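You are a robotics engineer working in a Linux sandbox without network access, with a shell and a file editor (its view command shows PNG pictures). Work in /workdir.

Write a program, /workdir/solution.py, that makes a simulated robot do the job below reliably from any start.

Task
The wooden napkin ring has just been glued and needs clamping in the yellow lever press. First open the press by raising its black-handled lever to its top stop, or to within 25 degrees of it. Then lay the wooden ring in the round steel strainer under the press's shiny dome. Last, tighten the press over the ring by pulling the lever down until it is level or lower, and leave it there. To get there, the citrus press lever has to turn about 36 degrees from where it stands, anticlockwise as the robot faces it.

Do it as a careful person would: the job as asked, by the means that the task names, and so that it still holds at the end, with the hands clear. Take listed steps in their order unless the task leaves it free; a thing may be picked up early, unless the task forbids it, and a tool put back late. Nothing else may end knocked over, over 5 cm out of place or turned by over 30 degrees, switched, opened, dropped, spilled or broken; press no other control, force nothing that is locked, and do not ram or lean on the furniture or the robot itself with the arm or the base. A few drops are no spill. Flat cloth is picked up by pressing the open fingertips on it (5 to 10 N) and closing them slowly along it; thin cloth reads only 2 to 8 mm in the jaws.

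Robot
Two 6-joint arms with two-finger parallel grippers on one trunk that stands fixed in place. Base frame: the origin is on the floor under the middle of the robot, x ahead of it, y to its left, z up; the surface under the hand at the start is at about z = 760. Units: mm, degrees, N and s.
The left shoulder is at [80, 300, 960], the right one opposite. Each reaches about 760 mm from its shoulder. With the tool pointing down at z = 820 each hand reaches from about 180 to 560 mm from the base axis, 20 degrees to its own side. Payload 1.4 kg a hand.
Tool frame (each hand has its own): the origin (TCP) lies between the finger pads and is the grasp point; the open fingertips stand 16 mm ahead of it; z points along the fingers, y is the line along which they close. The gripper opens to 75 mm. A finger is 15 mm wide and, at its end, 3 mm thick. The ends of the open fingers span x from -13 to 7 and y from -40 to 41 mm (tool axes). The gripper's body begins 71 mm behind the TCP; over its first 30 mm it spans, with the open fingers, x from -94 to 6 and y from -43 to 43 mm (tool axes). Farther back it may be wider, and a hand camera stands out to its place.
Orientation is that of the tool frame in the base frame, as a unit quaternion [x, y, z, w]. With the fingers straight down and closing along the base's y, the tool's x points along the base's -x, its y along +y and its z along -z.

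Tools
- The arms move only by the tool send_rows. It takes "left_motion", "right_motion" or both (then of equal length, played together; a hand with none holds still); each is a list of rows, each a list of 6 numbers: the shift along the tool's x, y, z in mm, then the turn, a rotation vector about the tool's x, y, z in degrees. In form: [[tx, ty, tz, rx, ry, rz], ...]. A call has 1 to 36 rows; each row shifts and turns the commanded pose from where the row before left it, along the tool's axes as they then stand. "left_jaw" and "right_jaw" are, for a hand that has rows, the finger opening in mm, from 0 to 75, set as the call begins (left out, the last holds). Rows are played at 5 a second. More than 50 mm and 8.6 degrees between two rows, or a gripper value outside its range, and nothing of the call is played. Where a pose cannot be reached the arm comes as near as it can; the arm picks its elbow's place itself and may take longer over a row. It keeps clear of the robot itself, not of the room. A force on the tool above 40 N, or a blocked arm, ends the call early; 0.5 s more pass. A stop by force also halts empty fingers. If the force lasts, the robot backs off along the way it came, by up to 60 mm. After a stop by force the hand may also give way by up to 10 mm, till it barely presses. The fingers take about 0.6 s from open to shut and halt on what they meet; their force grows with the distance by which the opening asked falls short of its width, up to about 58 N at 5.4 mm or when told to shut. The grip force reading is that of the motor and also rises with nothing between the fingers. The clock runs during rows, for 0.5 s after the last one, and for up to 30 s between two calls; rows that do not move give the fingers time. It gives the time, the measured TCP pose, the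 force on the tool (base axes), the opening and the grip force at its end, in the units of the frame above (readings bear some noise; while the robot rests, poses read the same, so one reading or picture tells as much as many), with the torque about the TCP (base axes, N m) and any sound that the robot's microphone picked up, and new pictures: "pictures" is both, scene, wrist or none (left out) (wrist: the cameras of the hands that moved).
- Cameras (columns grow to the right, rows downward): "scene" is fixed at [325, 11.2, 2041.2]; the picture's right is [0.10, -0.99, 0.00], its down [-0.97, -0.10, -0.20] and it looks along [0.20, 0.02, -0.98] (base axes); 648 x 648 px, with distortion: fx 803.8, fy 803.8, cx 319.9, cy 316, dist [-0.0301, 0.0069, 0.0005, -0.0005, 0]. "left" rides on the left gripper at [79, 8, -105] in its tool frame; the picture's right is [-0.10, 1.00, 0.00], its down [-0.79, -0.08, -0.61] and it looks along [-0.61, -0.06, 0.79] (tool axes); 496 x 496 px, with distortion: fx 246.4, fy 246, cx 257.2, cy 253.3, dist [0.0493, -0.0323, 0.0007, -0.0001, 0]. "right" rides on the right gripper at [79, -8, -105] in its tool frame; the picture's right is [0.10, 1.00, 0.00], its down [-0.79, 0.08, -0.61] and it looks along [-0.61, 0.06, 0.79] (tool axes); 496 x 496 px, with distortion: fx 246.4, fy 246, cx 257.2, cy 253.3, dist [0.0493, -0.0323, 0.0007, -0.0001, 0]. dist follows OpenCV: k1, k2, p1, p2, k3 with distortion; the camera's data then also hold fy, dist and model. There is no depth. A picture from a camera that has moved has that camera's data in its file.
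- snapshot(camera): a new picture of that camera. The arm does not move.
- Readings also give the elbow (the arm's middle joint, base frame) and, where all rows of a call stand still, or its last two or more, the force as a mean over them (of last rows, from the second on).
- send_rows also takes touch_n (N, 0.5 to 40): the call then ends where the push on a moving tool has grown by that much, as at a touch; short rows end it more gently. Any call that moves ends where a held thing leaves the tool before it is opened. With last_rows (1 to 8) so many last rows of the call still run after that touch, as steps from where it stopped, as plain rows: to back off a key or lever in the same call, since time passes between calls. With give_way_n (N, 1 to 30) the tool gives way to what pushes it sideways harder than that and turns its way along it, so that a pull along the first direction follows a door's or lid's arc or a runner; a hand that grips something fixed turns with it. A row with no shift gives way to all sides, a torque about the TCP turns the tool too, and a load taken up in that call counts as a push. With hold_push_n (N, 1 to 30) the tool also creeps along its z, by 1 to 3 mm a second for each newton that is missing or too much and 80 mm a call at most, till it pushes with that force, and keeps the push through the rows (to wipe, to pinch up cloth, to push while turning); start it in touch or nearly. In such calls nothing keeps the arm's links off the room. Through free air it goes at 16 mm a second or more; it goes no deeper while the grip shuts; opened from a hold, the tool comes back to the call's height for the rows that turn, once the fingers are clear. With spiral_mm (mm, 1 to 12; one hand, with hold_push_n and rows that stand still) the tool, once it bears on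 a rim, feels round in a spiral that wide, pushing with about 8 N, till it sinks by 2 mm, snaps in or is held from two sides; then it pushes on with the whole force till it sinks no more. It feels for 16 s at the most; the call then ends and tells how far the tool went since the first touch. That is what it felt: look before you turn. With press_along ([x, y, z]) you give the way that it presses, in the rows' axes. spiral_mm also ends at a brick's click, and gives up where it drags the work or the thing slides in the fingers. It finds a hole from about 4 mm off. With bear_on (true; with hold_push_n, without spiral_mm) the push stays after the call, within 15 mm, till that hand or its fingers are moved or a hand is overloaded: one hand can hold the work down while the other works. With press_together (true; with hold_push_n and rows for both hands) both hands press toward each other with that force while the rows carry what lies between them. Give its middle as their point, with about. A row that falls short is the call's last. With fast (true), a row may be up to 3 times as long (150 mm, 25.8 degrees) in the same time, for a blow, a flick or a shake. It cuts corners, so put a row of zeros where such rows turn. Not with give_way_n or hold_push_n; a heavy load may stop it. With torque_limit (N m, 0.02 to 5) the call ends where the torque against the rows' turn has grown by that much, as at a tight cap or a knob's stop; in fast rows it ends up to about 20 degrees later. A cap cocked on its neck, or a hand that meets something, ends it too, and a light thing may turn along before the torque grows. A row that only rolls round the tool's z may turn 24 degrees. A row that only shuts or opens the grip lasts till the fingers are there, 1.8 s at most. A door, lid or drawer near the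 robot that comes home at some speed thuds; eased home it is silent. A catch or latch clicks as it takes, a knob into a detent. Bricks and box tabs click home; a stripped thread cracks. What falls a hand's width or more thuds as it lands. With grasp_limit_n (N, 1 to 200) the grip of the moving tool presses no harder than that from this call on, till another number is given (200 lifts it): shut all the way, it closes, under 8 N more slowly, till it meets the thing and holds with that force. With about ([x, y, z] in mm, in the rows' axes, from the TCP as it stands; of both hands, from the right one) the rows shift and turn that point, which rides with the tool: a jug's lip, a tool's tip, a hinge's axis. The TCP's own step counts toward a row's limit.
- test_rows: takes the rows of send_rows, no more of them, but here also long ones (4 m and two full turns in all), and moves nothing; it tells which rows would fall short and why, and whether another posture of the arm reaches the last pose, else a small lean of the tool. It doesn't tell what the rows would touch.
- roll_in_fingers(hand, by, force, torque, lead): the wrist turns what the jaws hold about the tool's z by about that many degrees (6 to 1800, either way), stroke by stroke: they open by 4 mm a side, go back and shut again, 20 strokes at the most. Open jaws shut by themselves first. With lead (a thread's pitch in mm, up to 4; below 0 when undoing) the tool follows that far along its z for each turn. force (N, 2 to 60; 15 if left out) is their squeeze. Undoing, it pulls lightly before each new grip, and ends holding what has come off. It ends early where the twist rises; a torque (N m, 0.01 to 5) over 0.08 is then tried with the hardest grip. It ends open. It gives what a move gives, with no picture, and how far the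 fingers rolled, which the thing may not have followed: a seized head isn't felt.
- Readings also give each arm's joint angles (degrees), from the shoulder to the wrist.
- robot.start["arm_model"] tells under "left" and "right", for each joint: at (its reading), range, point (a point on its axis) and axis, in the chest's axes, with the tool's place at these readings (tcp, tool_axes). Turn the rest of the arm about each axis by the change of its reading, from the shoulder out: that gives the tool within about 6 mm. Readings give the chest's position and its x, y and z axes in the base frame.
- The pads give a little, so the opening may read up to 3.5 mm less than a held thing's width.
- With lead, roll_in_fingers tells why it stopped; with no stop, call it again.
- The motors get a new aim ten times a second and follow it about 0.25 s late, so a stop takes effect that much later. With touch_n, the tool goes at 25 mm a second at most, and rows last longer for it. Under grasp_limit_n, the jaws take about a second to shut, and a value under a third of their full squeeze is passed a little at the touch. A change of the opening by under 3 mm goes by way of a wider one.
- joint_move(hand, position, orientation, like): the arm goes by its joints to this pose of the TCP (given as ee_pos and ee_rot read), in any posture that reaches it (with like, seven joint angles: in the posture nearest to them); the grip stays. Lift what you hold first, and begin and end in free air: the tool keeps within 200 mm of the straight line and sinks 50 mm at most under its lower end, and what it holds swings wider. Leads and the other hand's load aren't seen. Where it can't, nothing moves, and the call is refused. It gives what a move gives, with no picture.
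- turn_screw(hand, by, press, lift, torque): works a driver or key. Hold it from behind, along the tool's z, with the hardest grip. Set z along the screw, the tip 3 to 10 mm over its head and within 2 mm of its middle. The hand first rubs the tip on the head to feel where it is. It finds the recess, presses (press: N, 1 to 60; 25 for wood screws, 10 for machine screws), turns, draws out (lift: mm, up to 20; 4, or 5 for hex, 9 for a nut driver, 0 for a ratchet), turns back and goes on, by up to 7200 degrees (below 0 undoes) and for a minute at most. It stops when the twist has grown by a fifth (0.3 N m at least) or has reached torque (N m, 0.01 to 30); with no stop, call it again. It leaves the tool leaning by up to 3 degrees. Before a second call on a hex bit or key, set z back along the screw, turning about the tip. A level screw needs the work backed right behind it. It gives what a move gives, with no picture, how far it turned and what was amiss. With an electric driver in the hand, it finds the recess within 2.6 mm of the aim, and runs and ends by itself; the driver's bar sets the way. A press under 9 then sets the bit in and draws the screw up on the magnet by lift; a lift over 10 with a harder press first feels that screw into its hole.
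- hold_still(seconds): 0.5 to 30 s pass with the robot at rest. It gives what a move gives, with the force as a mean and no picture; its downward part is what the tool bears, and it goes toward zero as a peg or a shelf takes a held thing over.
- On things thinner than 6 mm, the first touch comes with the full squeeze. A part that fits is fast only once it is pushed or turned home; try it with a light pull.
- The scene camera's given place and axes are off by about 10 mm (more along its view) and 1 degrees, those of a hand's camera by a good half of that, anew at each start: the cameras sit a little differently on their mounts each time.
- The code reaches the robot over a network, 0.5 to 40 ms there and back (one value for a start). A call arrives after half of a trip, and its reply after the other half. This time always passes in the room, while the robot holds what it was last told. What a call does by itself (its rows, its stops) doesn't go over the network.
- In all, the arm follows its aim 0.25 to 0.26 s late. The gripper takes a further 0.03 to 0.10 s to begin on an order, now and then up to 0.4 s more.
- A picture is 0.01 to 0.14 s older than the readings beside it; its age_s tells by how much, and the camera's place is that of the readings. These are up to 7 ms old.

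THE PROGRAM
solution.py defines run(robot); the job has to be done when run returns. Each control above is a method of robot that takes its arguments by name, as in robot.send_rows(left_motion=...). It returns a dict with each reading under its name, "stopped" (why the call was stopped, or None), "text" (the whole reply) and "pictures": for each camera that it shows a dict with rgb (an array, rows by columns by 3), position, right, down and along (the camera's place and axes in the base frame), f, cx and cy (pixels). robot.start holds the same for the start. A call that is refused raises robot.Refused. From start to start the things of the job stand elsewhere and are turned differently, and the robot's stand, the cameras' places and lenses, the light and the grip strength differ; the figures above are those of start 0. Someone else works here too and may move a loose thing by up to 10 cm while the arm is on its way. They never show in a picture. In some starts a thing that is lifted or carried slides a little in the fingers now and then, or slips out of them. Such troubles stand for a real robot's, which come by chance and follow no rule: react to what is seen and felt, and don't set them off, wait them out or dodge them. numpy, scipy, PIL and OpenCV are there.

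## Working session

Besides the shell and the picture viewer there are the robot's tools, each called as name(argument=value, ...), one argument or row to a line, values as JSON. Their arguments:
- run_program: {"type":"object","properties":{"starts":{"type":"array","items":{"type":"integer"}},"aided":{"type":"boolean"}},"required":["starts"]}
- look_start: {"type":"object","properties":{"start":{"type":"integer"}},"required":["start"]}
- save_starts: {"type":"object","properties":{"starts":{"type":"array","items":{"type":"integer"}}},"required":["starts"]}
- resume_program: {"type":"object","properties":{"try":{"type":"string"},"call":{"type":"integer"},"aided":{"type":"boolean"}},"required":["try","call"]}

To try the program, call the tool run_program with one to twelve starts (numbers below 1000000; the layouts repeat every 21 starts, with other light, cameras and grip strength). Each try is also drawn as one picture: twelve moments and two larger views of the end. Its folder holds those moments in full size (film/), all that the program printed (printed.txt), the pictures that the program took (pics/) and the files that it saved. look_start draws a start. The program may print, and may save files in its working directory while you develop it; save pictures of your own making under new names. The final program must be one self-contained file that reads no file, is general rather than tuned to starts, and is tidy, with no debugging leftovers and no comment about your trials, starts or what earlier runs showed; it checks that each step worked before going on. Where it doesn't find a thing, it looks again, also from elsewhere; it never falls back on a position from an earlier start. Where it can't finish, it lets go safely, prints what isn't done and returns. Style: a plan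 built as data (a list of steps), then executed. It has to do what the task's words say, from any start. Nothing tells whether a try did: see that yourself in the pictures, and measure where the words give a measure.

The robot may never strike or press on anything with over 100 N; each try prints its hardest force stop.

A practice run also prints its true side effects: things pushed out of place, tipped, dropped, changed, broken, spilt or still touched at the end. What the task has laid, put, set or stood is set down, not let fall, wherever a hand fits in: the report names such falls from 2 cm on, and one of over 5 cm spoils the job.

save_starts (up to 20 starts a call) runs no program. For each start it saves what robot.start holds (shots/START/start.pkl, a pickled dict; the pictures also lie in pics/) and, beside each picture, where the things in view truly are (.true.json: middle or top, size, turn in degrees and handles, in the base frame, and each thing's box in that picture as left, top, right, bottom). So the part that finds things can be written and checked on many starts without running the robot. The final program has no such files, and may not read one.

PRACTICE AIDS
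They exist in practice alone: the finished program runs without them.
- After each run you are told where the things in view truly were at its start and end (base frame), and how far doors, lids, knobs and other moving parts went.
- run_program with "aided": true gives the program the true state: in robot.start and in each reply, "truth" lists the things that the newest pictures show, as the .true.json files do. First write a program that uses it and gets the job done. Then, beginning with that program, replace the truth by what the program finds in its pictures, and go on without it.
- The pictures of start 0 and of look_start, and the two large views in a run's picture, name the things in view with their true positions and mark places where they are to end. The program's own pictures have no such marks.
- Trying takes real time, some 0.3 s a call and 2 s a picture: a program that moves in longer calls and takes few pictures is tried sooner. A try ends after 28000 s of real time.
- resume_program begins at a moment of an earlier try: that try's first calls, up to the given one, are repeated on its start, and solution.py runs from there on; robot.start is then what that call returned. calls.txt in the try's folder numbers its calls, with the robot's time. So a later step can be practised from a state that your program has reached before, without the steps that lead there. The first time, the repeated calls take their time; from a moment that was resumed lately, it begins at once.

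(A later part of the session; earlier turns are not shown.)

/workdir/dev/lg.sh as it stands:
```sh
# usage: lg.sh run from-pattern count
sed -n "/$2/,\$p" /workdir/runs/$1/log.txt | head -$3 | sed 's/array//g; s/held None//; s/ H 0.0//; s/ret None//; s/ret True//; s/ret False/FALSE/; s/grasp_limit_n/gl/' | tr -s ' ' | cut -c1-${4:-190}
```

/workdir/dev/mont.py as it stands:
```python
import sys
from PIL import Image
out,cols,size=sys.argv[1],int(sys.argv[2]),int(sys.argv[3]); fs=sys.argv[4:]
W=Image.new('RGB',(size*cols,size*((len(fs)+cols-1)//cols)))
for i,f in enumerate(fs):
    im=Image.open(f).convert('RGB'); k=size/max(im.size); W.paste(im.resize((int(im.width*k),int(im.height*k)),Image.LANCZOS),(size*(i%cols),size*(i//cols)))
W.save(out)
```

run_program(
  starts=[13,14,15,16,17,18,19,10],
)

```text
start 13: the program ran to its end; ended at 133 s after 94 calls; force stops 0; side effects: none; picture: runs/011_start13/film.png
truly, at the start (base frame, mm): citrus press lever middle [555.0, -26.0, 1202.0], turned to 46.3 degrees (shut 0.0, open 100.0); napkin ring middle [477.0, -220.0, 774.0], turned 174.0 degrees; shop towel middle [507.0, 223.0, 769.0], its own corners [[549.0, 244.0, 761.0], [567.0, 325.0, 762.0], [395.0, 251.0, 748.0], [444.0, 132.0, 762.0]], 60% lying open; hose clamp middle [615.0, -227.0, 766.0], turned 90.0 degrees; gray battery pack middle [600.0, 450.0, 789.0], turned -95.0 degrees; citrus press middle [515.0, 0.0, 952.0], turned 0.0 degrees; press cup middle [515.0, -6.0, 1001.0], slid to 51.0 (shut 0.0, open 110.0); teal battery pack middle [590.0, 600.0, 789.0], turned -95.0 degrees; axial fan middle [770.0, -430.0, 930.0], turned -180.0 degrees
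truly, at the end (base frame, mm): citrus press lever middle [555.0, -55.0, 1116.0], turned to 87.4 degrees (shut 0.0, open 100.0); napkin ring middle [513.0, -47.0, 920.0], turned -145.0 degrees; press strainer top [515.0, -35.0, 906.0], turned 0.0 degrees; shop towel middle [507.0, 223.0, 769.0], its own corners [[549.0, 244.0, 761.0], [567.0, 325.0, 762.0], [395.0, 251.0, 748.0], [444.0, 132.0, 762.0]], 60% lying open; gray battery pack middle [600.0, 450.0, 789.0], turned -95.0 degrees
truly, parts that move: citrus press lever turns from 0 (shut) to 100 (open) degrees: 46.3 at the start, -0 to 87.5 on the way, 87.4 at the end; press cup slides from 0 (shut) to 110 (open) mm: 51 at the start, -0 to 96.2 on the way, 96.1 at the end
done: move the hands out of the way
done: find the press
done: raise the lever to its top stop
done: pick up the ring
done: lay the ring in the strainer
done: pull the lever down to level or lower
done: move the hands clear

start 14: the program ran to its end; ended at 180 s after 124 calls; force stops 0; side effects: none; picture: runs/011_start14/film.png
truly, at the start (base frame, mm): citrus press lever middle [631.0, -26.0, 1202.0], turned to 46.3 degrees (shut 0.0, open 100.0); napkin ring middle [569.0, -218.0, 774.0], turned -51.0 degrees; press strainer top [591.0, -35.0, 906.0], turned 0.0 degrees; shop towel middle [457.0, 223.0, 769.0], its own corners [[499.0, 244.0, 761.0], [517.0, 325.0, 762.0], [345.0, 251.0, 748.0], [394.0, 132.0, 762.0]], 60% lying open; gray battery pack middle [550.0, 450.0, 789.0], turned -95.0 degrees; hose clamp middle [691.0, -227.0, 766.0], turned 90.0 degrees; citrus press middle [591.0, 0.0, 952.0], turned 0.0 degrees; teal battery pack middle [540.0, 600.0, 789.0], turned -95.0 degrees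; axial fan middle [720.0, -430.0, 930.0], turned -180.0 degrees; press cup middle [591.0, -6.0, 1001.0], slid to 51.0 (shut 0.0, open 110.0); axial fan dial middle [720.0, -430.0, 1109.0], turned to 0.0 degrees (shut 0.0, open 90.0)
truly, at the end (base frame, mm): citrus press lever middle [636.0, -50.0, 1116.0], turned to 87.4 degrees (shut 0.0, open 100.0); napkin ring middle [595.0, -41.0, 920.0], turned -33.0 degrees; press strainer top [595.0, -32.0, 906.0], turned 2.0 degrees; shop towel middle [457.0, 223.0, 769.0], its own corners [[499.0, 244.0, 761.0], [517.0, 325.0, 762.0], [345.0, 251.0, 748.0], [394.0, 132.0, 762.0]], 60% lying open; gray battery pack middle [550.0, 450.0, 789.0], turned -95.0 degrees; teal battery pack middle [540.0, 600.0, 789.0], turned -95.0 degrees
truly, parts that move: citrus press lever turns from 0 (shut) to 100 (open) degrees: 46.3 at the start, -0 to 87.5 on the way, 87.4 at the end; press cup slides from 0 (shut) to 110 (open) mm: 51 at the start, -0 to 96.2 on the way, 96.1 at the end; axial fan dial turns from 0 (shut) to 90 (open) degrees: 0 at the start, 0 to 0 on the way, 0 at the end; fan rotor turns from 0 (shut) to 360 (open) degrees: 0 at the start, 0 to 0 on the way, 0 at the end
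done: move the hands out of the way
done: find the press
done: raise the lever to its top stop
done: pick up the ring
done: lay the ring in the strainer
trouble with 'pull the lever down to level or lower': the press is not where it was seen
done: pull the lever down to level or lower
done: move the hands clear

start 15: the program ran to its end; ended at 125 s after 92 calls; force stops 0; side effects: none; picture: runs/011_start15/film.png
truly, at the start (base frame, mm): citrus press lever middle [540.0, -79.0, 1202.0], turned to 46.3 degrees (shut 0.0, open 100.0); napkin ring middle [419.0, -263.0, 774.0], turned 112.0 degrees; press strainer top [500.0, -88.0, 906.0], turned 0.0 degrees; shop towel middle [457.0, 223.0, 769.0], its own corners [[499.0, 244.0, 761.0], [517.0, 325.0, 762.0], [345.0, 251.0, 748.0], [394.0, 132.0, 762.0]], 60% lying open; hose clamp middle [600.0, -280.0, 766.0], turned 90.0 degrees; gray battery pack middle [550.0, 450.0, 789.0], turned -95.0 degrees; citrus press middle [500.0, -53.0, 952.0], turned 0.0 degrees; press cup middle [500.0, -59.0, 1001.0], slid to 51.0 (shut 0.0, open 110.0); fan rotor middle [720.0, -420.0, 935.0], turned to 0.0 degrees (shut 0.0, open 360.0); teal battery pack middle [540.0, 600.0, 789.0], turned -95.0 degrees; axial fan middle [720.0, -430.0, 930.0], turned -180.0 degrees; axial fan dial middle [720.0, -430.0, 1109.0], turned to 0.0 degrees (shut 0.0, open 90.0)
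truly, at the end (base frame, mm): citrus press lever middle [540.0, -108.0, 1116.0], turned to 87.4 degrees (shut 0.0, open 100.0); napkin ring middle [502.0, -100.0, 920.0], turned 126.0 degrees; press strainer top [500.0, -88.0, 906.0], turned 0.0 degrees; gray battery pack middle [550.0, 450.0, 789.0], turned -95.0 degrees; shop towel middle [457.0, 223.0, 769.0], its own corners [[499.0, 244.0, 761.0], [517.0, 325.0, 762.0], [345.0, 251.0, 748.0], [394.0, 132.0, 762.0]], 60% lying open; teal battery pack middle [540.0, 600.0, 789.0], turned -95.0 degrees; press cup middle [500.0, -59.0, 956.0], slid to 96.1 (shut 0.0, open 110.0)
truly, parts that move: citrus press lever turns from 0 (shut) to 100 (open) degrees: 46.3 at the start, -0 to 87.5 on the way, 87.4 at the end; press cup slides from 0 (shut) to 110 (open) mm: 51 at the start, -0 to 96.2 on the way, 96.1 at the end; fan rotor turns from 0 (shut) to 360 (open) degrees: 0 at the start, 0 to 0 on the way, 0 at the end; axial fan dial turns from 0 (shut) to 90 (open) degrees: 0 at the start, 0 to 0 on the way, 0 at the end
done: move the hands out of the way
done: find the press
done: raise the lever to its top stop
done: pick up the ring
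done: lay the ring in the strainer
done: pull the lever down to level or lower
done: move the hands clear

start 16: the program ran to its end; ended at 153 s after 113 calls; force stops 1, the hardest at 40 N; side effects: none; picture: runs/011_start16/film.png
truly, at the start (base frame, mm): citrus press lever middle [540.0, -86.0, 1202.0], turned to 46.3 degrees (shut 0.0, open 100.0); napkin ring middle [406.0, -326.0, 774.0], turned 72.0 degrees; press strainer top [500.0, -95.0, 906.0], turned 0.0 degrees; shop towel middle [457.0, 223.0, 769.0], its own corners [[499.0, 244.0, 761.0], [517.0, 325.0, 762.0], [345.0, 251.0, 748.0], [394.0, 132.0, 762.0]], 60% lying open; hose clamp middle [600.0, -287.0, 766.0], turned 90.0 degrees; gray battery pack middle [550.0, 450.0, 789.0], turned -95.0 degrees; citrus press middle [500.0, -60.0, 952.0], turned 0.0 degrees; press cup middle [500.0, -66.0, 1001.0], slid to 51.0 (shut 0.0, open 110.0); fan rotor middle [720.0, -420.0, 935.0], turned to 0.0 degrees (shut 0.0, open 360.0); axial fan middle [720.0, -430.0, 930.0], turned -180.0 degrees; teal battery pack middle [540.0, 600.0, 789.0], turned -95.0 degrees; axial fan dial middle [720.0, -430.0, 1109.0], turned to 0.0 degrees (shut 0.0, open 90.0)
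truly, at the end (base frame, mm): citrus press lever middle [540.0, -115.0, 1116.0], turned to 87.4 degrees (shut 0.0, open 100.0); napkin ring middle [503.0, -107.0, 920.0], turned 94.0 degrees; press strainer top [500.0, -95.0, 906.0], turned 0.0 degrees; gray battery pack middle [550.0, 450.0, 789.0], turned -95.0 degrees; shop towel middle [457.0, 223.0, 769.0], its own corners [[499.0, 244.0, 761.0], [517.0, 325.0, 762.0], [345.0, 251.0, 748.0], [394.0, 132.0, 762.0]], 60% lying open; teal battery pack middle [540.0, 600.0, 789.0], turned -95.0 degrees; press cup middle [500.0, -66.0, 956.0], slid to 96.1 (shut 0.0, open 110.0)
truly, parts that move: citrus press lever turns from 0 (shut) to 100 (open) degrees: 46.3 at the start, -0 to 87.5 on the way, 87.4 at the end; press cup slides from 0 (shut) to 110 (open) mm: 51 at the start, -0 to 96.2 on the way, 96.1 at the end; fan rotor turns from 0 (shut) to 360 (open) degrees: 0 at the start, 0 to 0 on the way, 0 at the end; axial fan dial turns from 0 (shut) to 90 (open) degrees: 0 at the start, 0 to 0 on the way, 0 at the end
done: move the hands out of the way
done: find the press
done: raise the lever to its top stop
trouble with 'pick up the ring': the fingers missed the ring
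done: pick up the ring
done: lay the ring in the strainer
done: pull the lever down to level or lower
done: move the hands clear

start 17: the program ran to its end; ended at 130 s after 93 calls; force stops 0; side effects: none; picture: runs/011_start17/film.png
truly, at the start (base frame, mm): citrus press lever middle [540.0, -10.0, 1202.0], turned to 46.3 degrees (shut 0.0, open 100.0); napkin ring middle [398.0, -258.0, 774.0], turned 154.0 degrees; shop towel middle [457.0, 273.0, 769.0], its own corners [[499.0, 294.0, 761.0], [517.0, 375.0, 762.0], [345.0, 301.0, 748.0], [394.0, 182.0, 762.0]], 60% lying open; hose clamp middle [600.0, -211.0, 766.0], turned 90.0 degrees; gray battery pack middle [550.0, 500.0, 789.0], turned -95.0 degrees; citrus press middle [500.0, 16.0, 952.0], turned 0.0 degrees; press cup middle [500.0, 10.0, 1001.0], slid to 51.0 (shut 0.0, open 110.0); fan rotor middle [720.0, -370.0, 935.0], turned to 0.0 degrees (shut 0.0, open 360.0); axial fan middle [720.0, -380.0, 930.0], turned -180.0 degrees; teal battery pack middle [540.0, 650.0, 789.0], turned -95.0 degrees; axial fan dial middle [720.0, -380.0, 1109.0], turned to 0.0 degrees (shut 0.0, open 90.0)
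truly, at the end (base frame, mm): citrus press lever middle [540.0, -39.0, 1116.0], turned to 87.4 degrees (shut 0.0, open 100.0); napkin ring middle [499.0, -30.0, 920.0], turned 173.0 degrees; press strainer top [500.0, -19.0, 906.0], turned 0.0 degrees; shop towel middle [457.0, 273.0, 769.0], its own corners [[499.0, 294.0, 761.0], [517.0, 375.0, 762.0], [345.0, 301.0, 748.0], [394.0, 182.0, 762.0]], 60% lying open; gray battery pack middle [550.0, 500.0, 789.0], turned -95.0 degrees
truly, parts that move: citrus press lever turns from 0 (shut) to 100 (open) degrees: 46.3 at the start, -0 to 87.5 on the way, 87.4 at the end; press cup slides from 0 (shut) to 110 (open) mm: 51 at the start, -0 to 96.2 on the way, 96.1 at the end; fan rotor turns from 0 (shut) to 360 (open) degrees: 0 at the start, 0 to 0 on the way, 0 at the end; axial fan dial turns from 0 (shut) to 90 (open) degrees: 0 at the start, 0 to 0 on the way, 0 at the end
done: move the hands out of the way
done: find the press
done: raise the lever to its top stop
done: pick up the ring
done: lay the ring in the strainer
done: pull the lever down to level or lower
done: move the hands clear

start 18: the program ran to its end; ended at 129 s after 95 calls; force stops 0; side effects: none; picture: runs/011_start18/film.png
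truly, at the start (base frame, mm): citrus press lever middle [499.0, -76.0, 1202.0], turned to 46.3 degrees (shut 0.0, open 100.0); napkin ring middle [392.0, -287.0, 774.0], turned -172.0 degrees; shop towel middle [457.0, 173.0, 769.0], its own corners [[499.0, 194.0, 761.0], [517.0, 275.0, 762.0], [345.0, 201.0, 748.0], [394.0, 82.0, 762.0]], 60% lying open; hose clamp middle [559.0, -277.0, 766.0], turned 90.0 degrees; gray battery pack middle [550.0, 400.0, 789.0], turned -95.0 degrees; citrus press middle [459.0, -50.0, 952.0], turned 0.0 degrees; press cup middle [459.0, -56.0, 1001.0], slid to 51.0 (shut 0.0, open 110.0); teal battery pack middle [540.0, 550.0, 789.0], turned -95.0 degrees; fan rotor middle [720.0, -470.0, 935.0], turned to 0.0 degrees (shut 0.0, open 360.0); axial fan middle [720.0, -480.0, 930.0], turned -180.0 degrees; axial fan dial middle [720.0, -480.0, 1109.0], turned to 0.0 degrees (shut 0.0, open 90.0)
truly, at the end (base frame, mm): citrus press lever middle [499.0, -105.0, 1116.0], turned to 87.4 degrees (shut 0.0, open 100.0); napkin ring middle [461.0, -97.0, 920.0], turned -144.0 degrees; press strainer top [459.0, -85.0, 906.0], turned 0.0 degrees; gray battery pack middle [550.0, 400.0, 789.0], turned -95.0 degrees; teal battery pack middle [540.0, 550.0, 789.0], turned -95.0 degrees; shop towel middle [457.0, 173.0, 769.0], its own corners [[499.0, 194.0, 761.0], [517.0, 275.0, 762.0], [345.0, 201.0, 748.0], [394.0, 82.0, 762.0]], 60% lying open; press cup middle [459.0, -56.0, 956.0], slid to 96.1 (shut 0.0, open 110.0); hose clamp middle [559.0, -277.0, 766.0], turned 90.0 degrees
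truly, parts that move: citrus press lever turns from 0 (shut) to 100 (open) degrees: 46.3 at the start, -0 to 87.5 on the way, 87.4 at the end; press cup slides from 0 (shut) to 110 (open) mm: 51 at the start, -0 to 96.2 on the way, 96.1 at the end; fan rotor turns from 0 (shut) to 360 (open) degrees: 0 at the start, 0 to 0 on the way, 0 at the end; axial fan dial turns from 0 (shut) to 90 (open) degrees: 0 at the start, 0 to 0 on the way, 0 at the end
done: move the hands out of the way
done: find the press
done: raise the lever to its top stop
done: pick up the ring
done: lay the ring in the strainer
done: pull the lever down to level or lower
done: move the hands clear

start 19: the program ran to its end; ended at 125 s after 92 calls; force stops 0; side effects: none; picture: runs/011_start19/film.png
truly, at the start (base frame, mm): citrus press lever middle [590.0, -93.0, 1202.0], turned to 46.3 degrees (shut 0.0, open 100.0); napkin ring middle [453.0, -286.0, 774.0], turned 29.0 degrees; press strainer top [550.0, -102.0, 906.0], turned 0.0 degrees; shop towel middle [507.0, 223.0, 769.0], its own corners [[549.0, 244.0, 761.0], [567.0, 325.0, 762.0], [395.0, 251.0, 748.0], [444.0, 132.0, 762.0]], 60% lying open; gray battery pack middle [600.0, 450.0, 789.0], turned -95.0 degrees; hose clamp middle [650.0, -294.0, 766.0], turned 90.0 degrees; citrus press middle [550.0, -67.0, 952.0], turned 0.0 degrees; press cup middle [550.0, -73.0, 1001.0], slid to 51.0 (shut 0.0, open 110.0); teal battery pack middle [590.0, 600.0, 789.0], turned -95.0 degrees; fan rotor middle [770.0, -420.0, 935.0], turned to 0.0 degrees (shut 0.0, open 360.0); axial fan middle [770.0, -430.0, 930.0], turned -180.0 degrees
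truly, at the end (base frame, mm): citrus press lever middle [590.0, -122.0, 1116.0], turned to 87.4 degrees (shut 0.0, open 100.0); napkin ring middle [550.0, -105.0, 920.0], turned 56.0 degrees; press strainer top [550.0, -102.0, 906.0], turned 0.0 degrees; shop towel middle [507.0, 223.0, 769.0], its own corners [[549.0, 244.0, 761.0], [567.0, 325.0, 762.0], [395.0, 251.0, 748.0], [444.0, 132.0, 762.0]], 60% lying open; gray battery pack middle [600.0, 450.0, 789.0], turned -95.0 degrees; teal battery pack middle [590.0, 600.0, 789.0], turned -95.0 degrees
truly, parts that move: citrus press lever turns from 0 (shut) to 100 (open) degrees: 46.3 at the start, -0 to 87.5 on the way, 87.4 at the end; press cup slides from 0 (shut) to 110 (open) mm: 51 at the start, -0 to 96.2 on the way, 96.1 at the end; fan rotor turns from 0 (shut) to 360 (open) degrees: 0 at the start, 0 to 0 on the way, 0 at the end; axial fan dial turns from 0 (shut) to 90 (open) degrees: 0 at the start, 0 to 0 on the way, 0 at the end
done: move the hands out of the way
done: find the press
done: raise the lever to its top stop
done: pick up the ring
done: lay the ring in the strainer
done: pull the lever down to level or lower
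done: move the hands clear

start 10: the program ran to its end; ended at 133 s after 95 calls; force stops 0; side effects: none; picture: runs/011_start10/film.png
truly, at the start (base frame, mm): citrus press lever middle [546.0, -26.0, 1202.0], turned to 46.3 degrees (shut 0.0, open 100.0); napkin ring middle [463.0, -193.0, 774.0], turned -95.0 degrees; shop towel middle [507.0, 223.0, 769.0], its own corners [[549.0, 244.0, 761.0], [567.0, 325.0, 762.0], [395.0, 251.0, 748.0], [444.0, 132.0, 762.0]], 60% lying open; hose clamp middle [606.0, -227.0, 766.0], turned 90.0 degrees; gray battery pack middle [600.0, 450.0, 789.0], turned -95.0 degrees; citrus press middle [506.0, 0.0, 952.0], turned 0.0 degrees; press cup middle [506.0, -6.0, 1001.0], slid to 51.0 (shut 0.0, open 110.0); teal battery pack middle [590.0, 600.0, 789.0], turned -95.0 degrees; fan rotor middle [770.0, -420.0, 935.0], turned to 0.0 degrees (shut 0.0, open 360.0); axial fan middle [770.0, -430.0, 930.0], turned -180.0 degrees
truly, at the end (base frame, mm): citrus press lever middle [546.0, -55.0, 1116.0], turned to 87.4 degrees (shut 0.0, open 100.0); napkin ring middle [513.0, -41.0, 920.0], turned -76.0 degrees; press strainer top [506.0, -35.0, 906.0], turned 0.0 degrees; shop towel middle [507.0, 223.0, 769.0], its own corners [[549.0, 244.0, 761.0], [567.0, 325.0, 762.0], [395.0, 251.0, 748.0], [444.0, 132.0, 762.0]], 60% lying open; gray battery pack middle [600.0, 450.0, 789.0], turned -95.0 degrees; teal battery pack middle [590.0, 600.0, 789.0], turned -95.0 degrees
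truly, parts that move: citrus press lever turns from 0 (shut) to 100 (open) degrees: 46.3 at the start, -0 to 87.4 on the way, 87.4 at the end; press cup slides from 0 (shut) to 110 (open) mm: 51 at the start, -0 to 96.2 on the way, 96.1 at the end; fan rotor turns from 0 (shut) to 360 (open) degrees: 0 at the start, 0 to 0 on the way, 0 at the end; axial fan dial turns from 0 (shut) to 90 (open) degrees: 0 at the start, 0 to 0 on the way, 0 at the end
done: move the hands out of the way
done: find the press
done: raise the lever to its top stop
done: pick up the ring
done: lay the ring in the strainer
done: pull the lever down to level or lower
done: move the hands clear
```

```bash
cd /workdir
bash dev/lg.sh 011_start16 sight_ring 12 210 | tail -11; echo; bash dev/lg.sh 011_start14 'in strainer' 14 150 | grep '>' ; grep -e "sight_press" runs/011_start14/log.txt | grep '>' | sed 's/held.*//' | tr -s ' '| cut -c1-120 | head -5
```

```text
 > 4 sight_ring right sup 0.86 n 1 off [20.2 -9.9 0.1] skew [ 0.7 1.3 -4.2] lever 85.1 ret (([ -88.5, -284. , 14. ]), ([-0., 0., 1.])) 
32 pick_ring r t48.7 n 3 [ 378.1 -359.1 820.5] lag [ 1.2 -0.4 3.6] 1.0 F [-1.8 0.4 2.7] gap 74.9 {'right_jaw': 75.0} 
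33 sight_ring r t49.4 n 1 [ 378. -359.1 820.4] lag [ 1.1 -0.4 3.5] 1.0 F [-1.4 0.5 3.8] gap 74.9 
 > 5 sight_ring right sup 0.9 n 1 off [20.2 -9.9 0.5] skew [ 0.7 1.3 -4.2] lever 85.1 ret (([ -89.6, -279.7, 14. ]), ([-0., 0., 1.])) 
35 close_on_ring r t51.3 n 6 [ 396.2 -338.4 790.1] lag [-1.4 -0.5 1.6] 0.1 F [-1.3 -0.8 3.1] gap 67.8 {'right_jaw': 68.0} 
36 close_on_ring r t52.6 n 4 [ 401.5 -333.2 784. ] lag [-8.4 -2.3 4. ] 1.3 F [-11.8 -1. 9.7] gap 67.5 
37 close_on_ring r t53.5 n 2 [ 402.6 -332.6 783.7] lag [-14.3 -3.6 6.2] 3.5 F [-16.7 -3.9 17.8] gap 67.2 
38 close_on_ring r t54.5 n 2 [ 402.7 -332.4 783.1] lag [-20.1 -4.7 7.8] 5.3 F [-23.4 -4.5 24.4] gap 67.2 
39 close_on_ring r t55.3 n 3 [ 404.5 -334.6 784.3] lag [-18.3 -6.9 9. ] 5.3 F [-0.9 -2. 1.8] gap 63.0 {'gl': 25, 'right_jaw': 0.0} ['stops so far: 1, the hardest at 40 N', 'stopped in row 1 (right hand): the fo
40 back_off r t56.5 n 3 [ 404.4 -334.6 784.4] lag [-0.1 0. 0.1] 0.2 F [-1.5 -1.8 2.1] gap 63.4 {'gl': 25, 'right_jaw': 63.0} ['stops so far: 1, the hardest at 40 N']
41 back_off r t58.8 n 9 [ 346.4 -371.6 840.4] lag [-1.9 2.7 -6.2] 0.5 F [ 3.5 0.3 -2.7] gap 63.4 ['stops so far: 1, the hardest at 40 N']

 > in strainer 1.0 9.1
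 > 13 sight_press right sup 0.84 n 2 off [-23.7 11. 6.9] skew [-0.5 -1.4 5.1] lever 85.1 
 > 14 sight_handle right sup 0.9 n 3 H 0.9 off [-30.6 -4.7 14.7] skew [-0.7 -2.1 3.7] lever 85.1 
 > 1 sight_press left sup 0.83 n 2 H 1.0 off [-12.2 8.3 -4.8] skew [0.4 2. 1.1] lever 39.4 ret True 
 > 3 sight_press left sup 0.8 n 2 H 0.0 off [-16.5 8.8 -5.1] skew [1. 1.8 2.1] lever 84.7 ret True 
 > 4 sight_press right sup 0.86 n 2 H 0.0 off [-24. 12.5 6.7] skew [-0.6 -1.4 5.3] lever 84.8 ret True 
 > 9 sight_press right sup 0.95 n 2 H 0.0 off [-27. -1.2 8.8] skew [ 2.6 -0.9 1.9] lever 87.8 ret True 
 > 12 sight_press right sup 0.79 n 2 H 0.0 off [-23.9 10. 7.8] skew [-0.7 -1.6 5. ] lever 85.0 ret True 
```

```bash
cd /workdir; bash dev/lg.sh 011_start14 '> 14 sight_handle' 45 130 | grep -v sent | sed -n '13,30p' | cut -c1-125; cd runs/011_start14;  python3 /workdir/dev/mont.py /workdir/m.png 4 400 fit15.jpg fit16.jpg ../011_start16/fit04.jpg ../011_start16/fit05.jpg
```

```text
89 swing_lever r t125.7 n 3 [ 659.7 -82.5 1105.6] lag [-0.1 0.2 1.3] 2.2 F [ 0.7 -0.4 -0.6] gap 74.8 {'gl': 25, 'right_jaw': 
90 swing_lever r t127.2 n 5 [ 572.4 -122.9 1085.5] lag [ 1.9 2. -4.6] 3.3 F [ 4. 1. -0.3] gap 74.8 ['stops so far: 1']
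91 survey r t131.2 n 15 [ 429.7 -51.3 1094.2] lag [-1.2 -2.7 12. ] 3.7 F [ 1.7 -1.3 0.9] gap 74.8 ['stops so far: 1']
92 sight_press r t131.9 n 1 [ 429.8 -51.4 1094.1] lag [-1.1 -2.8 11.9] 3.7 F [-1.1 -1.8 -1.2] gap 74.8 ['stops so far: 1']
 > 15 sight_press right sup 0.56 n 9 off [-40.7 -9.1 57.8] skew [-1.3 -6.6 3.9] lever 13.0 FALSE 
94 survey r t133.6 n 2 [ 436.5 -89.4 1087.4] lag [ 0.5 -1.4 5.2] 3.2 F [-2.4 -0.7 -3. ] gap 74.8 ['stops so far: 1']
95 sight_press r t134.3 n 1 [ 436.4 -89.2 1087.6] lag [ 0.4 -1.2 5.4] 3.2 F [0.7 0.8 1.3] gap 74.8 ['stops so far: 1']
 > 16 sight_press right sup 0.53 n 9 off [-40.7 -9.1 57.8] skew [-1.3 -6.6 3.9] lever 13.0 FALSE 
97 survey r t135.6 n 2 [ 448.8 -125.4 1083.6] lag [-0.4 0.1 1.4] 3.5 F [1.5 1. 0.8] gap 74.8 ['stops so far: 1']
98 sight_press r t136.3 n 1 [ 448.8 -125.5 1083.7] lag [-0.4 -0. 1.5] 3.5 F [4. 1.6 2. ] gap 74.8 ['stops so far: 1']
 > 17 sight_press right sup 0.57 n 9 off [-40.7 -9.1 57.8] skew [-1.3 -6.6 3.9] lever 13.0 FALSE 
100 back_off r t138.0 n 3 [ 448.8 -125.5 1083.7] lag [-0.4 -0. 1.5] 3.5 F [2.9 2. 2.5] gap 74.8 {'gl': 25, 'right_jaw': 74.8}
101 back_off r t141.1 n 12 [ 284.8 -405.7 962.3] lag [-5.9 5.2 0.1] 3.4 F [-0.4 -0.9 0.1] gap 74.8 {'right_jaw': 75.0} ['stop
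103 survey r t147.5 n 14 [ 395.9 -56.7 1148.5] lag [ 1.5 -3.2 8.5] 3.4 F [-3.9 -5.9 -7.2] gap 74.8 ['stops so far: 1']
104 sight_press r t148.2 n 1 [ 395.9 -56.6 1148.6] lag [ 1.5 -3.1 8.6] 3.4 F [-1.9 -4.5 -4.3] gap 74.8 ['stops so far: 1']
 > 18 sight_press right sup 0.84 n 2 H 0.82 off [-19.8 10.2 6.3] skew [-2. -1.4 3.9] lever -2.5 
106 take_handle r t152.0 n 14 [ 564.9 -106.7 1111.8] lag [-2.7 2.4 5.8] 2.8 F [0.6 0.3 3. ] gap 74.8 {'right_jaw': 75.0} ['st
107 sight_handle r t152.7 n 1 [ 565.3 -107.4 1112.2] lag [-2.3 1.7 6.2] 2.9 F [0.2 0.8 1. ] gap 74.8 ['stops so far: 1']
```

View /workdir/m.png

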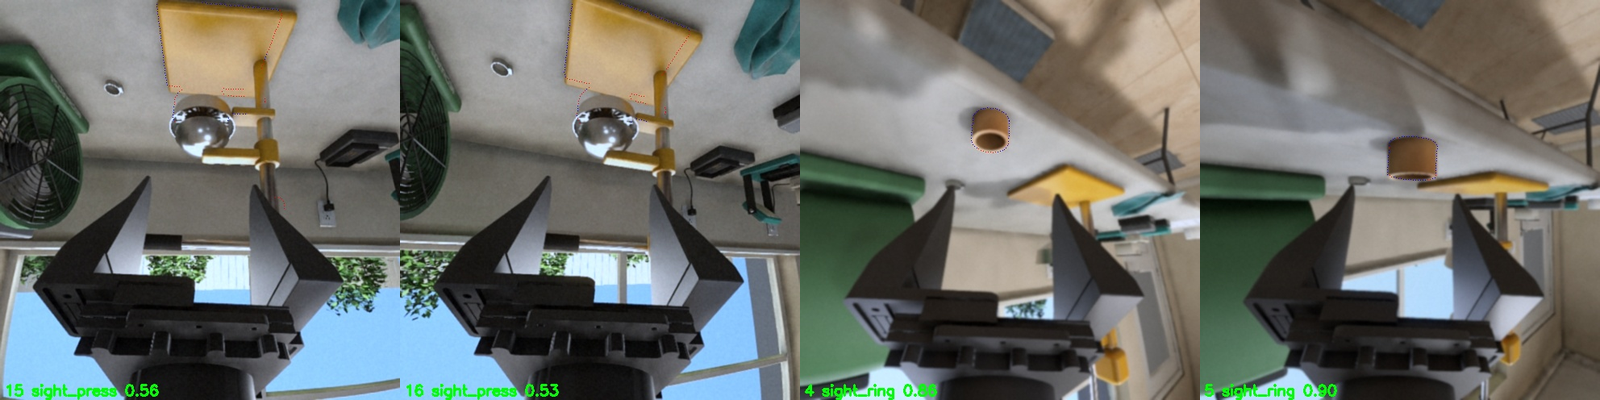

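```bash
cd /workdir; bash dev/lg.sh 011_start14 '> 14 sight_handle' 8 400 | sed 's/F \[[^]]*\]/&/' | cut -c1-330 | sed -n '2,6p'; bash dev/lg.sh 011_start14 '> 13 sight_press' 3 200 | tail -2; grep -l "stopped in" runs/01[01]_*/log.txt
```

```text
78 take_handle r t103.5 n 4 [ 617.2 53.5 1268.8] lag [-3.7 0.7 3.1] 0.7 F [-6.4 -4.4 -2.6] gap 74.8 
79 take_handle r t106.0 n 6 [ 649.7 68. 1297.1] lag [-10.9 -2.3 6.5] 0.7 F [-3.1 -1. 0.6] gap 74.8 {'touch_n': 20} 
80 take_handle r t110.8 n 3 [ 670.6 74.7 1247.5] lag [ 10. 4.4 -43.1] 4.5 F [6.5 2.6 0. ] gap 24.9 {'gl': 12, 'right_jaw': 0.0} 
81 swing_lever r t112.9 n 8 [ 661.4 11.7 1268.4] lag [ -9.3 -17.2 31.3] 7.7 F [3. 2.9 2.6] gap 26.7 
 sent 70.1 read 68.8 trail 1.3
75 take_handle r t101.3 n 12 [ 579.8 24.9 1252.8] lag [-2.4 1.8 -0.8] 0.8 F [-5.9 -3.7 -1.5] gap 74.8 {'right_jaw': 75.0} 
76 sight_handle r t102.0 n 1 [ 579.9 24.7 1252.8] lag [-2.3 1.6 -0.8] 0.8 F [-4.4 -2.4 -1.3] gap 74.8 
runs/010_start11/log.txt
runs/011_start14/log.txt
runs/011_start16/log.txt
```

```bash
cd /workdir/dev && ls && wc -l p*.py && cat p5_hand.py
```

```text
base.py
build.sh
dv.py
e1.py
e2.py
e3.py
kin.py
lg.sh
model.py
mont.py
p1_geometry.py
p2_shapes.py
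p3_vision.py
p4_seeing.py
p5_hand.py
p6_job.py
p9_debug.py
solution_v1_debug.py
summ.py
t1.py
t10.py
t11.py
t12.py
t13.py
t2.py
t3.py
t4.py
t5.py
t6.py
t7.py
t8.py
t9.py
zoom.py
   78 p1_geometry.py
   60 p2_shapes.py
  173 p3_vision.py
  120 p4_seeing.py
  183 p5_hand.py
  458 p6_job.py
   45 p9_debug.py
 1117 total

# ---------------------------------------------------------------- arms and hands

OPEN = 75.0


class Trouble(Exception):
    """A step did not go as it should; it may be tried again."""


class Arm:
    """An arm's kinematics, to tell beforehand whether a way is within easy reach."""

    TURNING = [0, 1, 3, 4, 5, 6]
    MARGINS = np.array([(8, 8), (8, 8), (22, 5), (6, 6), (8, 8), (6, 6)])

    def __init__(self, start, side):
        model, chest = start["arm_model"][side], np.array(start["chest position"])
        self.rest, limits, points, self.axes = (np.array(model[key], float)[self.TURNING]
                                                for key in ("at", "range", "point", "axis"))
        self.low, self.high = limits[:, 0] + self.MARGINS[:, 0], limits[:, 1] - self.MARGINS[:, 1]
        self.points = points + chest
        self.tool = pose(model["tcp"] + chest, Rotation.from_matrix(np.transpose(model["tool_axes"])).as_matrix())

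    def _solve(self, target, joints):
        for _ in range(40):
            frame, points, axes = np.eye(4), [], []
            for point, axis, angle in zip(self.points, self.axes, joints - self.rest):
                points.append(apply(frame, point))
                axes.append(frame[:3, :3] @ axis)
                frame = frame @ pose(point, turn(angle * axis)) @ pose(-point)
            tool = frame @ self.tool
            miss = np.r_[target[:3, 3] - tool[:3, 3], 200 * np.radians(turn_vector(target[:3, :3] @ tool[:3, :3].T))]
            if np.linalg.norm(miss) < 1:
                return joints
            slopes = np.hstack([np.cross(axes, tool[:3, 3] - np.array(points)), 200 * np.array(axes)])
            step = np.degrees(np.linalg.solve(slopes @ slopes.T + 100 * np.eye(6), slopes @ miss))
            joints = np.clip(joints + step * min(1, 20 / np.abs(step).max()), self.low, self.high)
        return None

    def ease(self, way):
        """How many degrees the joints keep from their limits along these poses; below 0 if out of reach."""
        joints, least = self.rest, np.inf
        for target in way:
            joints = self._solve(target, joints)
            if joints is None:
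                return -1.0
            least = min(least, (joints - self.low).min(), (self.high - joints).min())
        return least


def between(start, end, step, turn_step=7.0):
    """Evenly spaced poses from start (left out) to end."""
    shift, spin = end[:3, 3] - start[:3, 3], turn_vector(end[:3, :3] @ start[:3, :3].T)
    count = int(np.ceil(max(np.linalg.norm(shift) / step, np.linalg.norm(spin) / turn_step, 1)))
    return [nudged(start, np.r_[shift, spin] * k / count) for k in range(1, count + 1)]


class Hand:
    """One hand. Its poses are true ones: the readings, corrected by what its camera has seen."""

    def __init__(self, robot, side):
        self.robot, self.side, self.outward = robot, side, 1 if side == "left" else -1
        self.arm = Arm(robot.start, side)
        self.shoulder = self.arm.points[0]
        self._take(robot.start)
        self.command = self.reading
        self.forget()
        self.lens = Camera(robot.start["pictures"][side])
        self.mount = inverse(self.reading) @ self.lens.pose
        self.mount_support = 0.0
        self.home = pose((250, 420 * self.outward, 1020), pointing(10 * self.outward, 50))
        self.ring = None
        self.calibrate(self.lens)

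    def _take(self, reply):
        self.reading = pose(reply[f"{self.side}_ee_pos"], Rotation.from_quat(reply[f"{self.side}_ee_rot"]).as_matrix())
        self.gap = reply[f"{self.side}_finger_gap"]
        self.force = np.array(reply[f"{self.side}_contact_force"])

    @property
    def tool(self):
        return shifted(self.reading, self.offset) @ pose(rotation=self.skew)

    @property
    def view(self):
        return self.tool @ self.mount

    def correct(self, tool):
        """Takes this pose as where the tool truly is now."""
        self.offset, self.skew = tool[:3, 3] - self.reading[:3, 3], self.reading[:3, :3].T @ tool[:3, :3]

    def forget(self):
        self.offset, self.skew, self.has_seen_press = np.zeros(3), np.eye(3), False

    def as_read(self, tool):
        return shifted(tool, -self.offset) @ pose(rotation=self.skew.T)

    def ease(self, way):
        return self.arm.ease([self.as_read(tool) for tool in way])

    @property
    def lag(self):
        """How far the hand is from where it was sent, a degree counting as 3 mm."""
        miss = inverse(self.command) @ self.reading
        return max(np.linalg.norm(miss[:3, 3]), 3 * np.linalg.norm(turn_vector(miss[:3, :3])))

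    def _play(self, commands, jaw=None, **options):
        """Sends the commanded poses as rows. Returns why the move was stopped, or None."""
        if jaw is not None:
            options[f"{self.side}_jaw"] = float(jaw)
        for first in range(0, len(commands), 36):
            rows = []
            for command in commands[first:first + 36]:
                change = inverse(self.command) @ command
                rows.append(np.r_[change[:3, 3], turn_vector(change[:3, :3])].round(4).tolist())
                self.command = command
            reply = self.robot.send_rows(**{f"{self.side}_motion": rows}, **options)
            self._take(reply)
            if reply["stopped"]:
                self.command = self.reading
                return reply["stopped"]
        return None

    def try_move(self, *way, step=30.0, **options):
        """A move that may end against something. Returns why it was stopped, or None."""
        commands = [self.command]
        for tool in way:
            commands += between(commands[-1], self.as_read(tool), step)
        return self._play(commands[1:], **options)

    def move(self, *way, **options):
        """A move through free air."""
        for _ in range(2):
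            stopped = self.try_move(*way, **options)
            if stopped:
                raise Trouble(f"the {self.side} hand was stopped: {stopped}")
            if self.lag < 18:
                return
            self.command, way = self.reading, way[-1:]
        raise Trouble(f"the {self.side} hand fell short")

    def creep(self, target, step=8.0, rounds=3, **options):
        """Moves by what is still missing, again and again, so that the joints' sag and friction are made up."""
        for _ in range(rounds):
            shift = target[:3, 3] - self.tool[:3, 3]
            spin = turn_vector(target[:3, :3] @ self.tool[:3, :3].T)
            if np.linalg.norm(shift) < 1.5 and np.linalg.norm(spin) < 1.5:
                break
            stopped = self._play(between(self.command, nudged(self.command, np.r_[shift, spin]), step), **options)
            if stopped:
                return stopped
        return None

    def grip(self, jaw, force=25):
        self._play([self.command] * 3, jaw, grasp_limit_n=force)

    def look(self):
        self._play([self.command])
        camera = Camera(self.robot.snapshot(camera=self.side)["pictures"][self.side])
        if self.mount_support < 0.9 and self.gap > OPEN - 2:
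            self.calibrate(camera)
        return camera

    def calibrate(self, camera):
        """Finds how the camera sits on the hand from the open fingertips in its picture."""
        solids = [(tip, "dark") for tip in both_fingers(FINGERTIP, self.gap)] + [(block((-30, 0, -36), (36, 70, 19)), None)]

        def model(values):
            return placed(inverse(nudged(self.mount, values)), solids)

        fit = max((Fit(camera, model, np.zeros(6), [6, 6, 6, 0.6, 0.6, 0.6], np.r_[depth * self.mount[:3, 2], 0, 0, 0],
                       span=30, blur=2.5, reaches=(6, 4, 3, 2, 2)) for depth in (-10, -5, 0, 5, 10)), key=Fit.support)
        if fit.support() > max(self.mount_support, 0.7):
            self.mount, self.mount_support = nudged(self.mount, fit.values), fit.support()

    def in_own_view(self, fingers=True):
        """The parts of the hand, and what it holds, that hide things from its camera."""
        solids = [block((-44, 0, -87), (51, 65, 24))] + (both_fingers(FINGER, self.gap) if fingers else [])
        if fingers and self.ring is not None:
            solids.append(apply(self.ring, 1.15 * RING))
        return placed(inverse(self.mount), [(corners, None) for corners in solids])
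```

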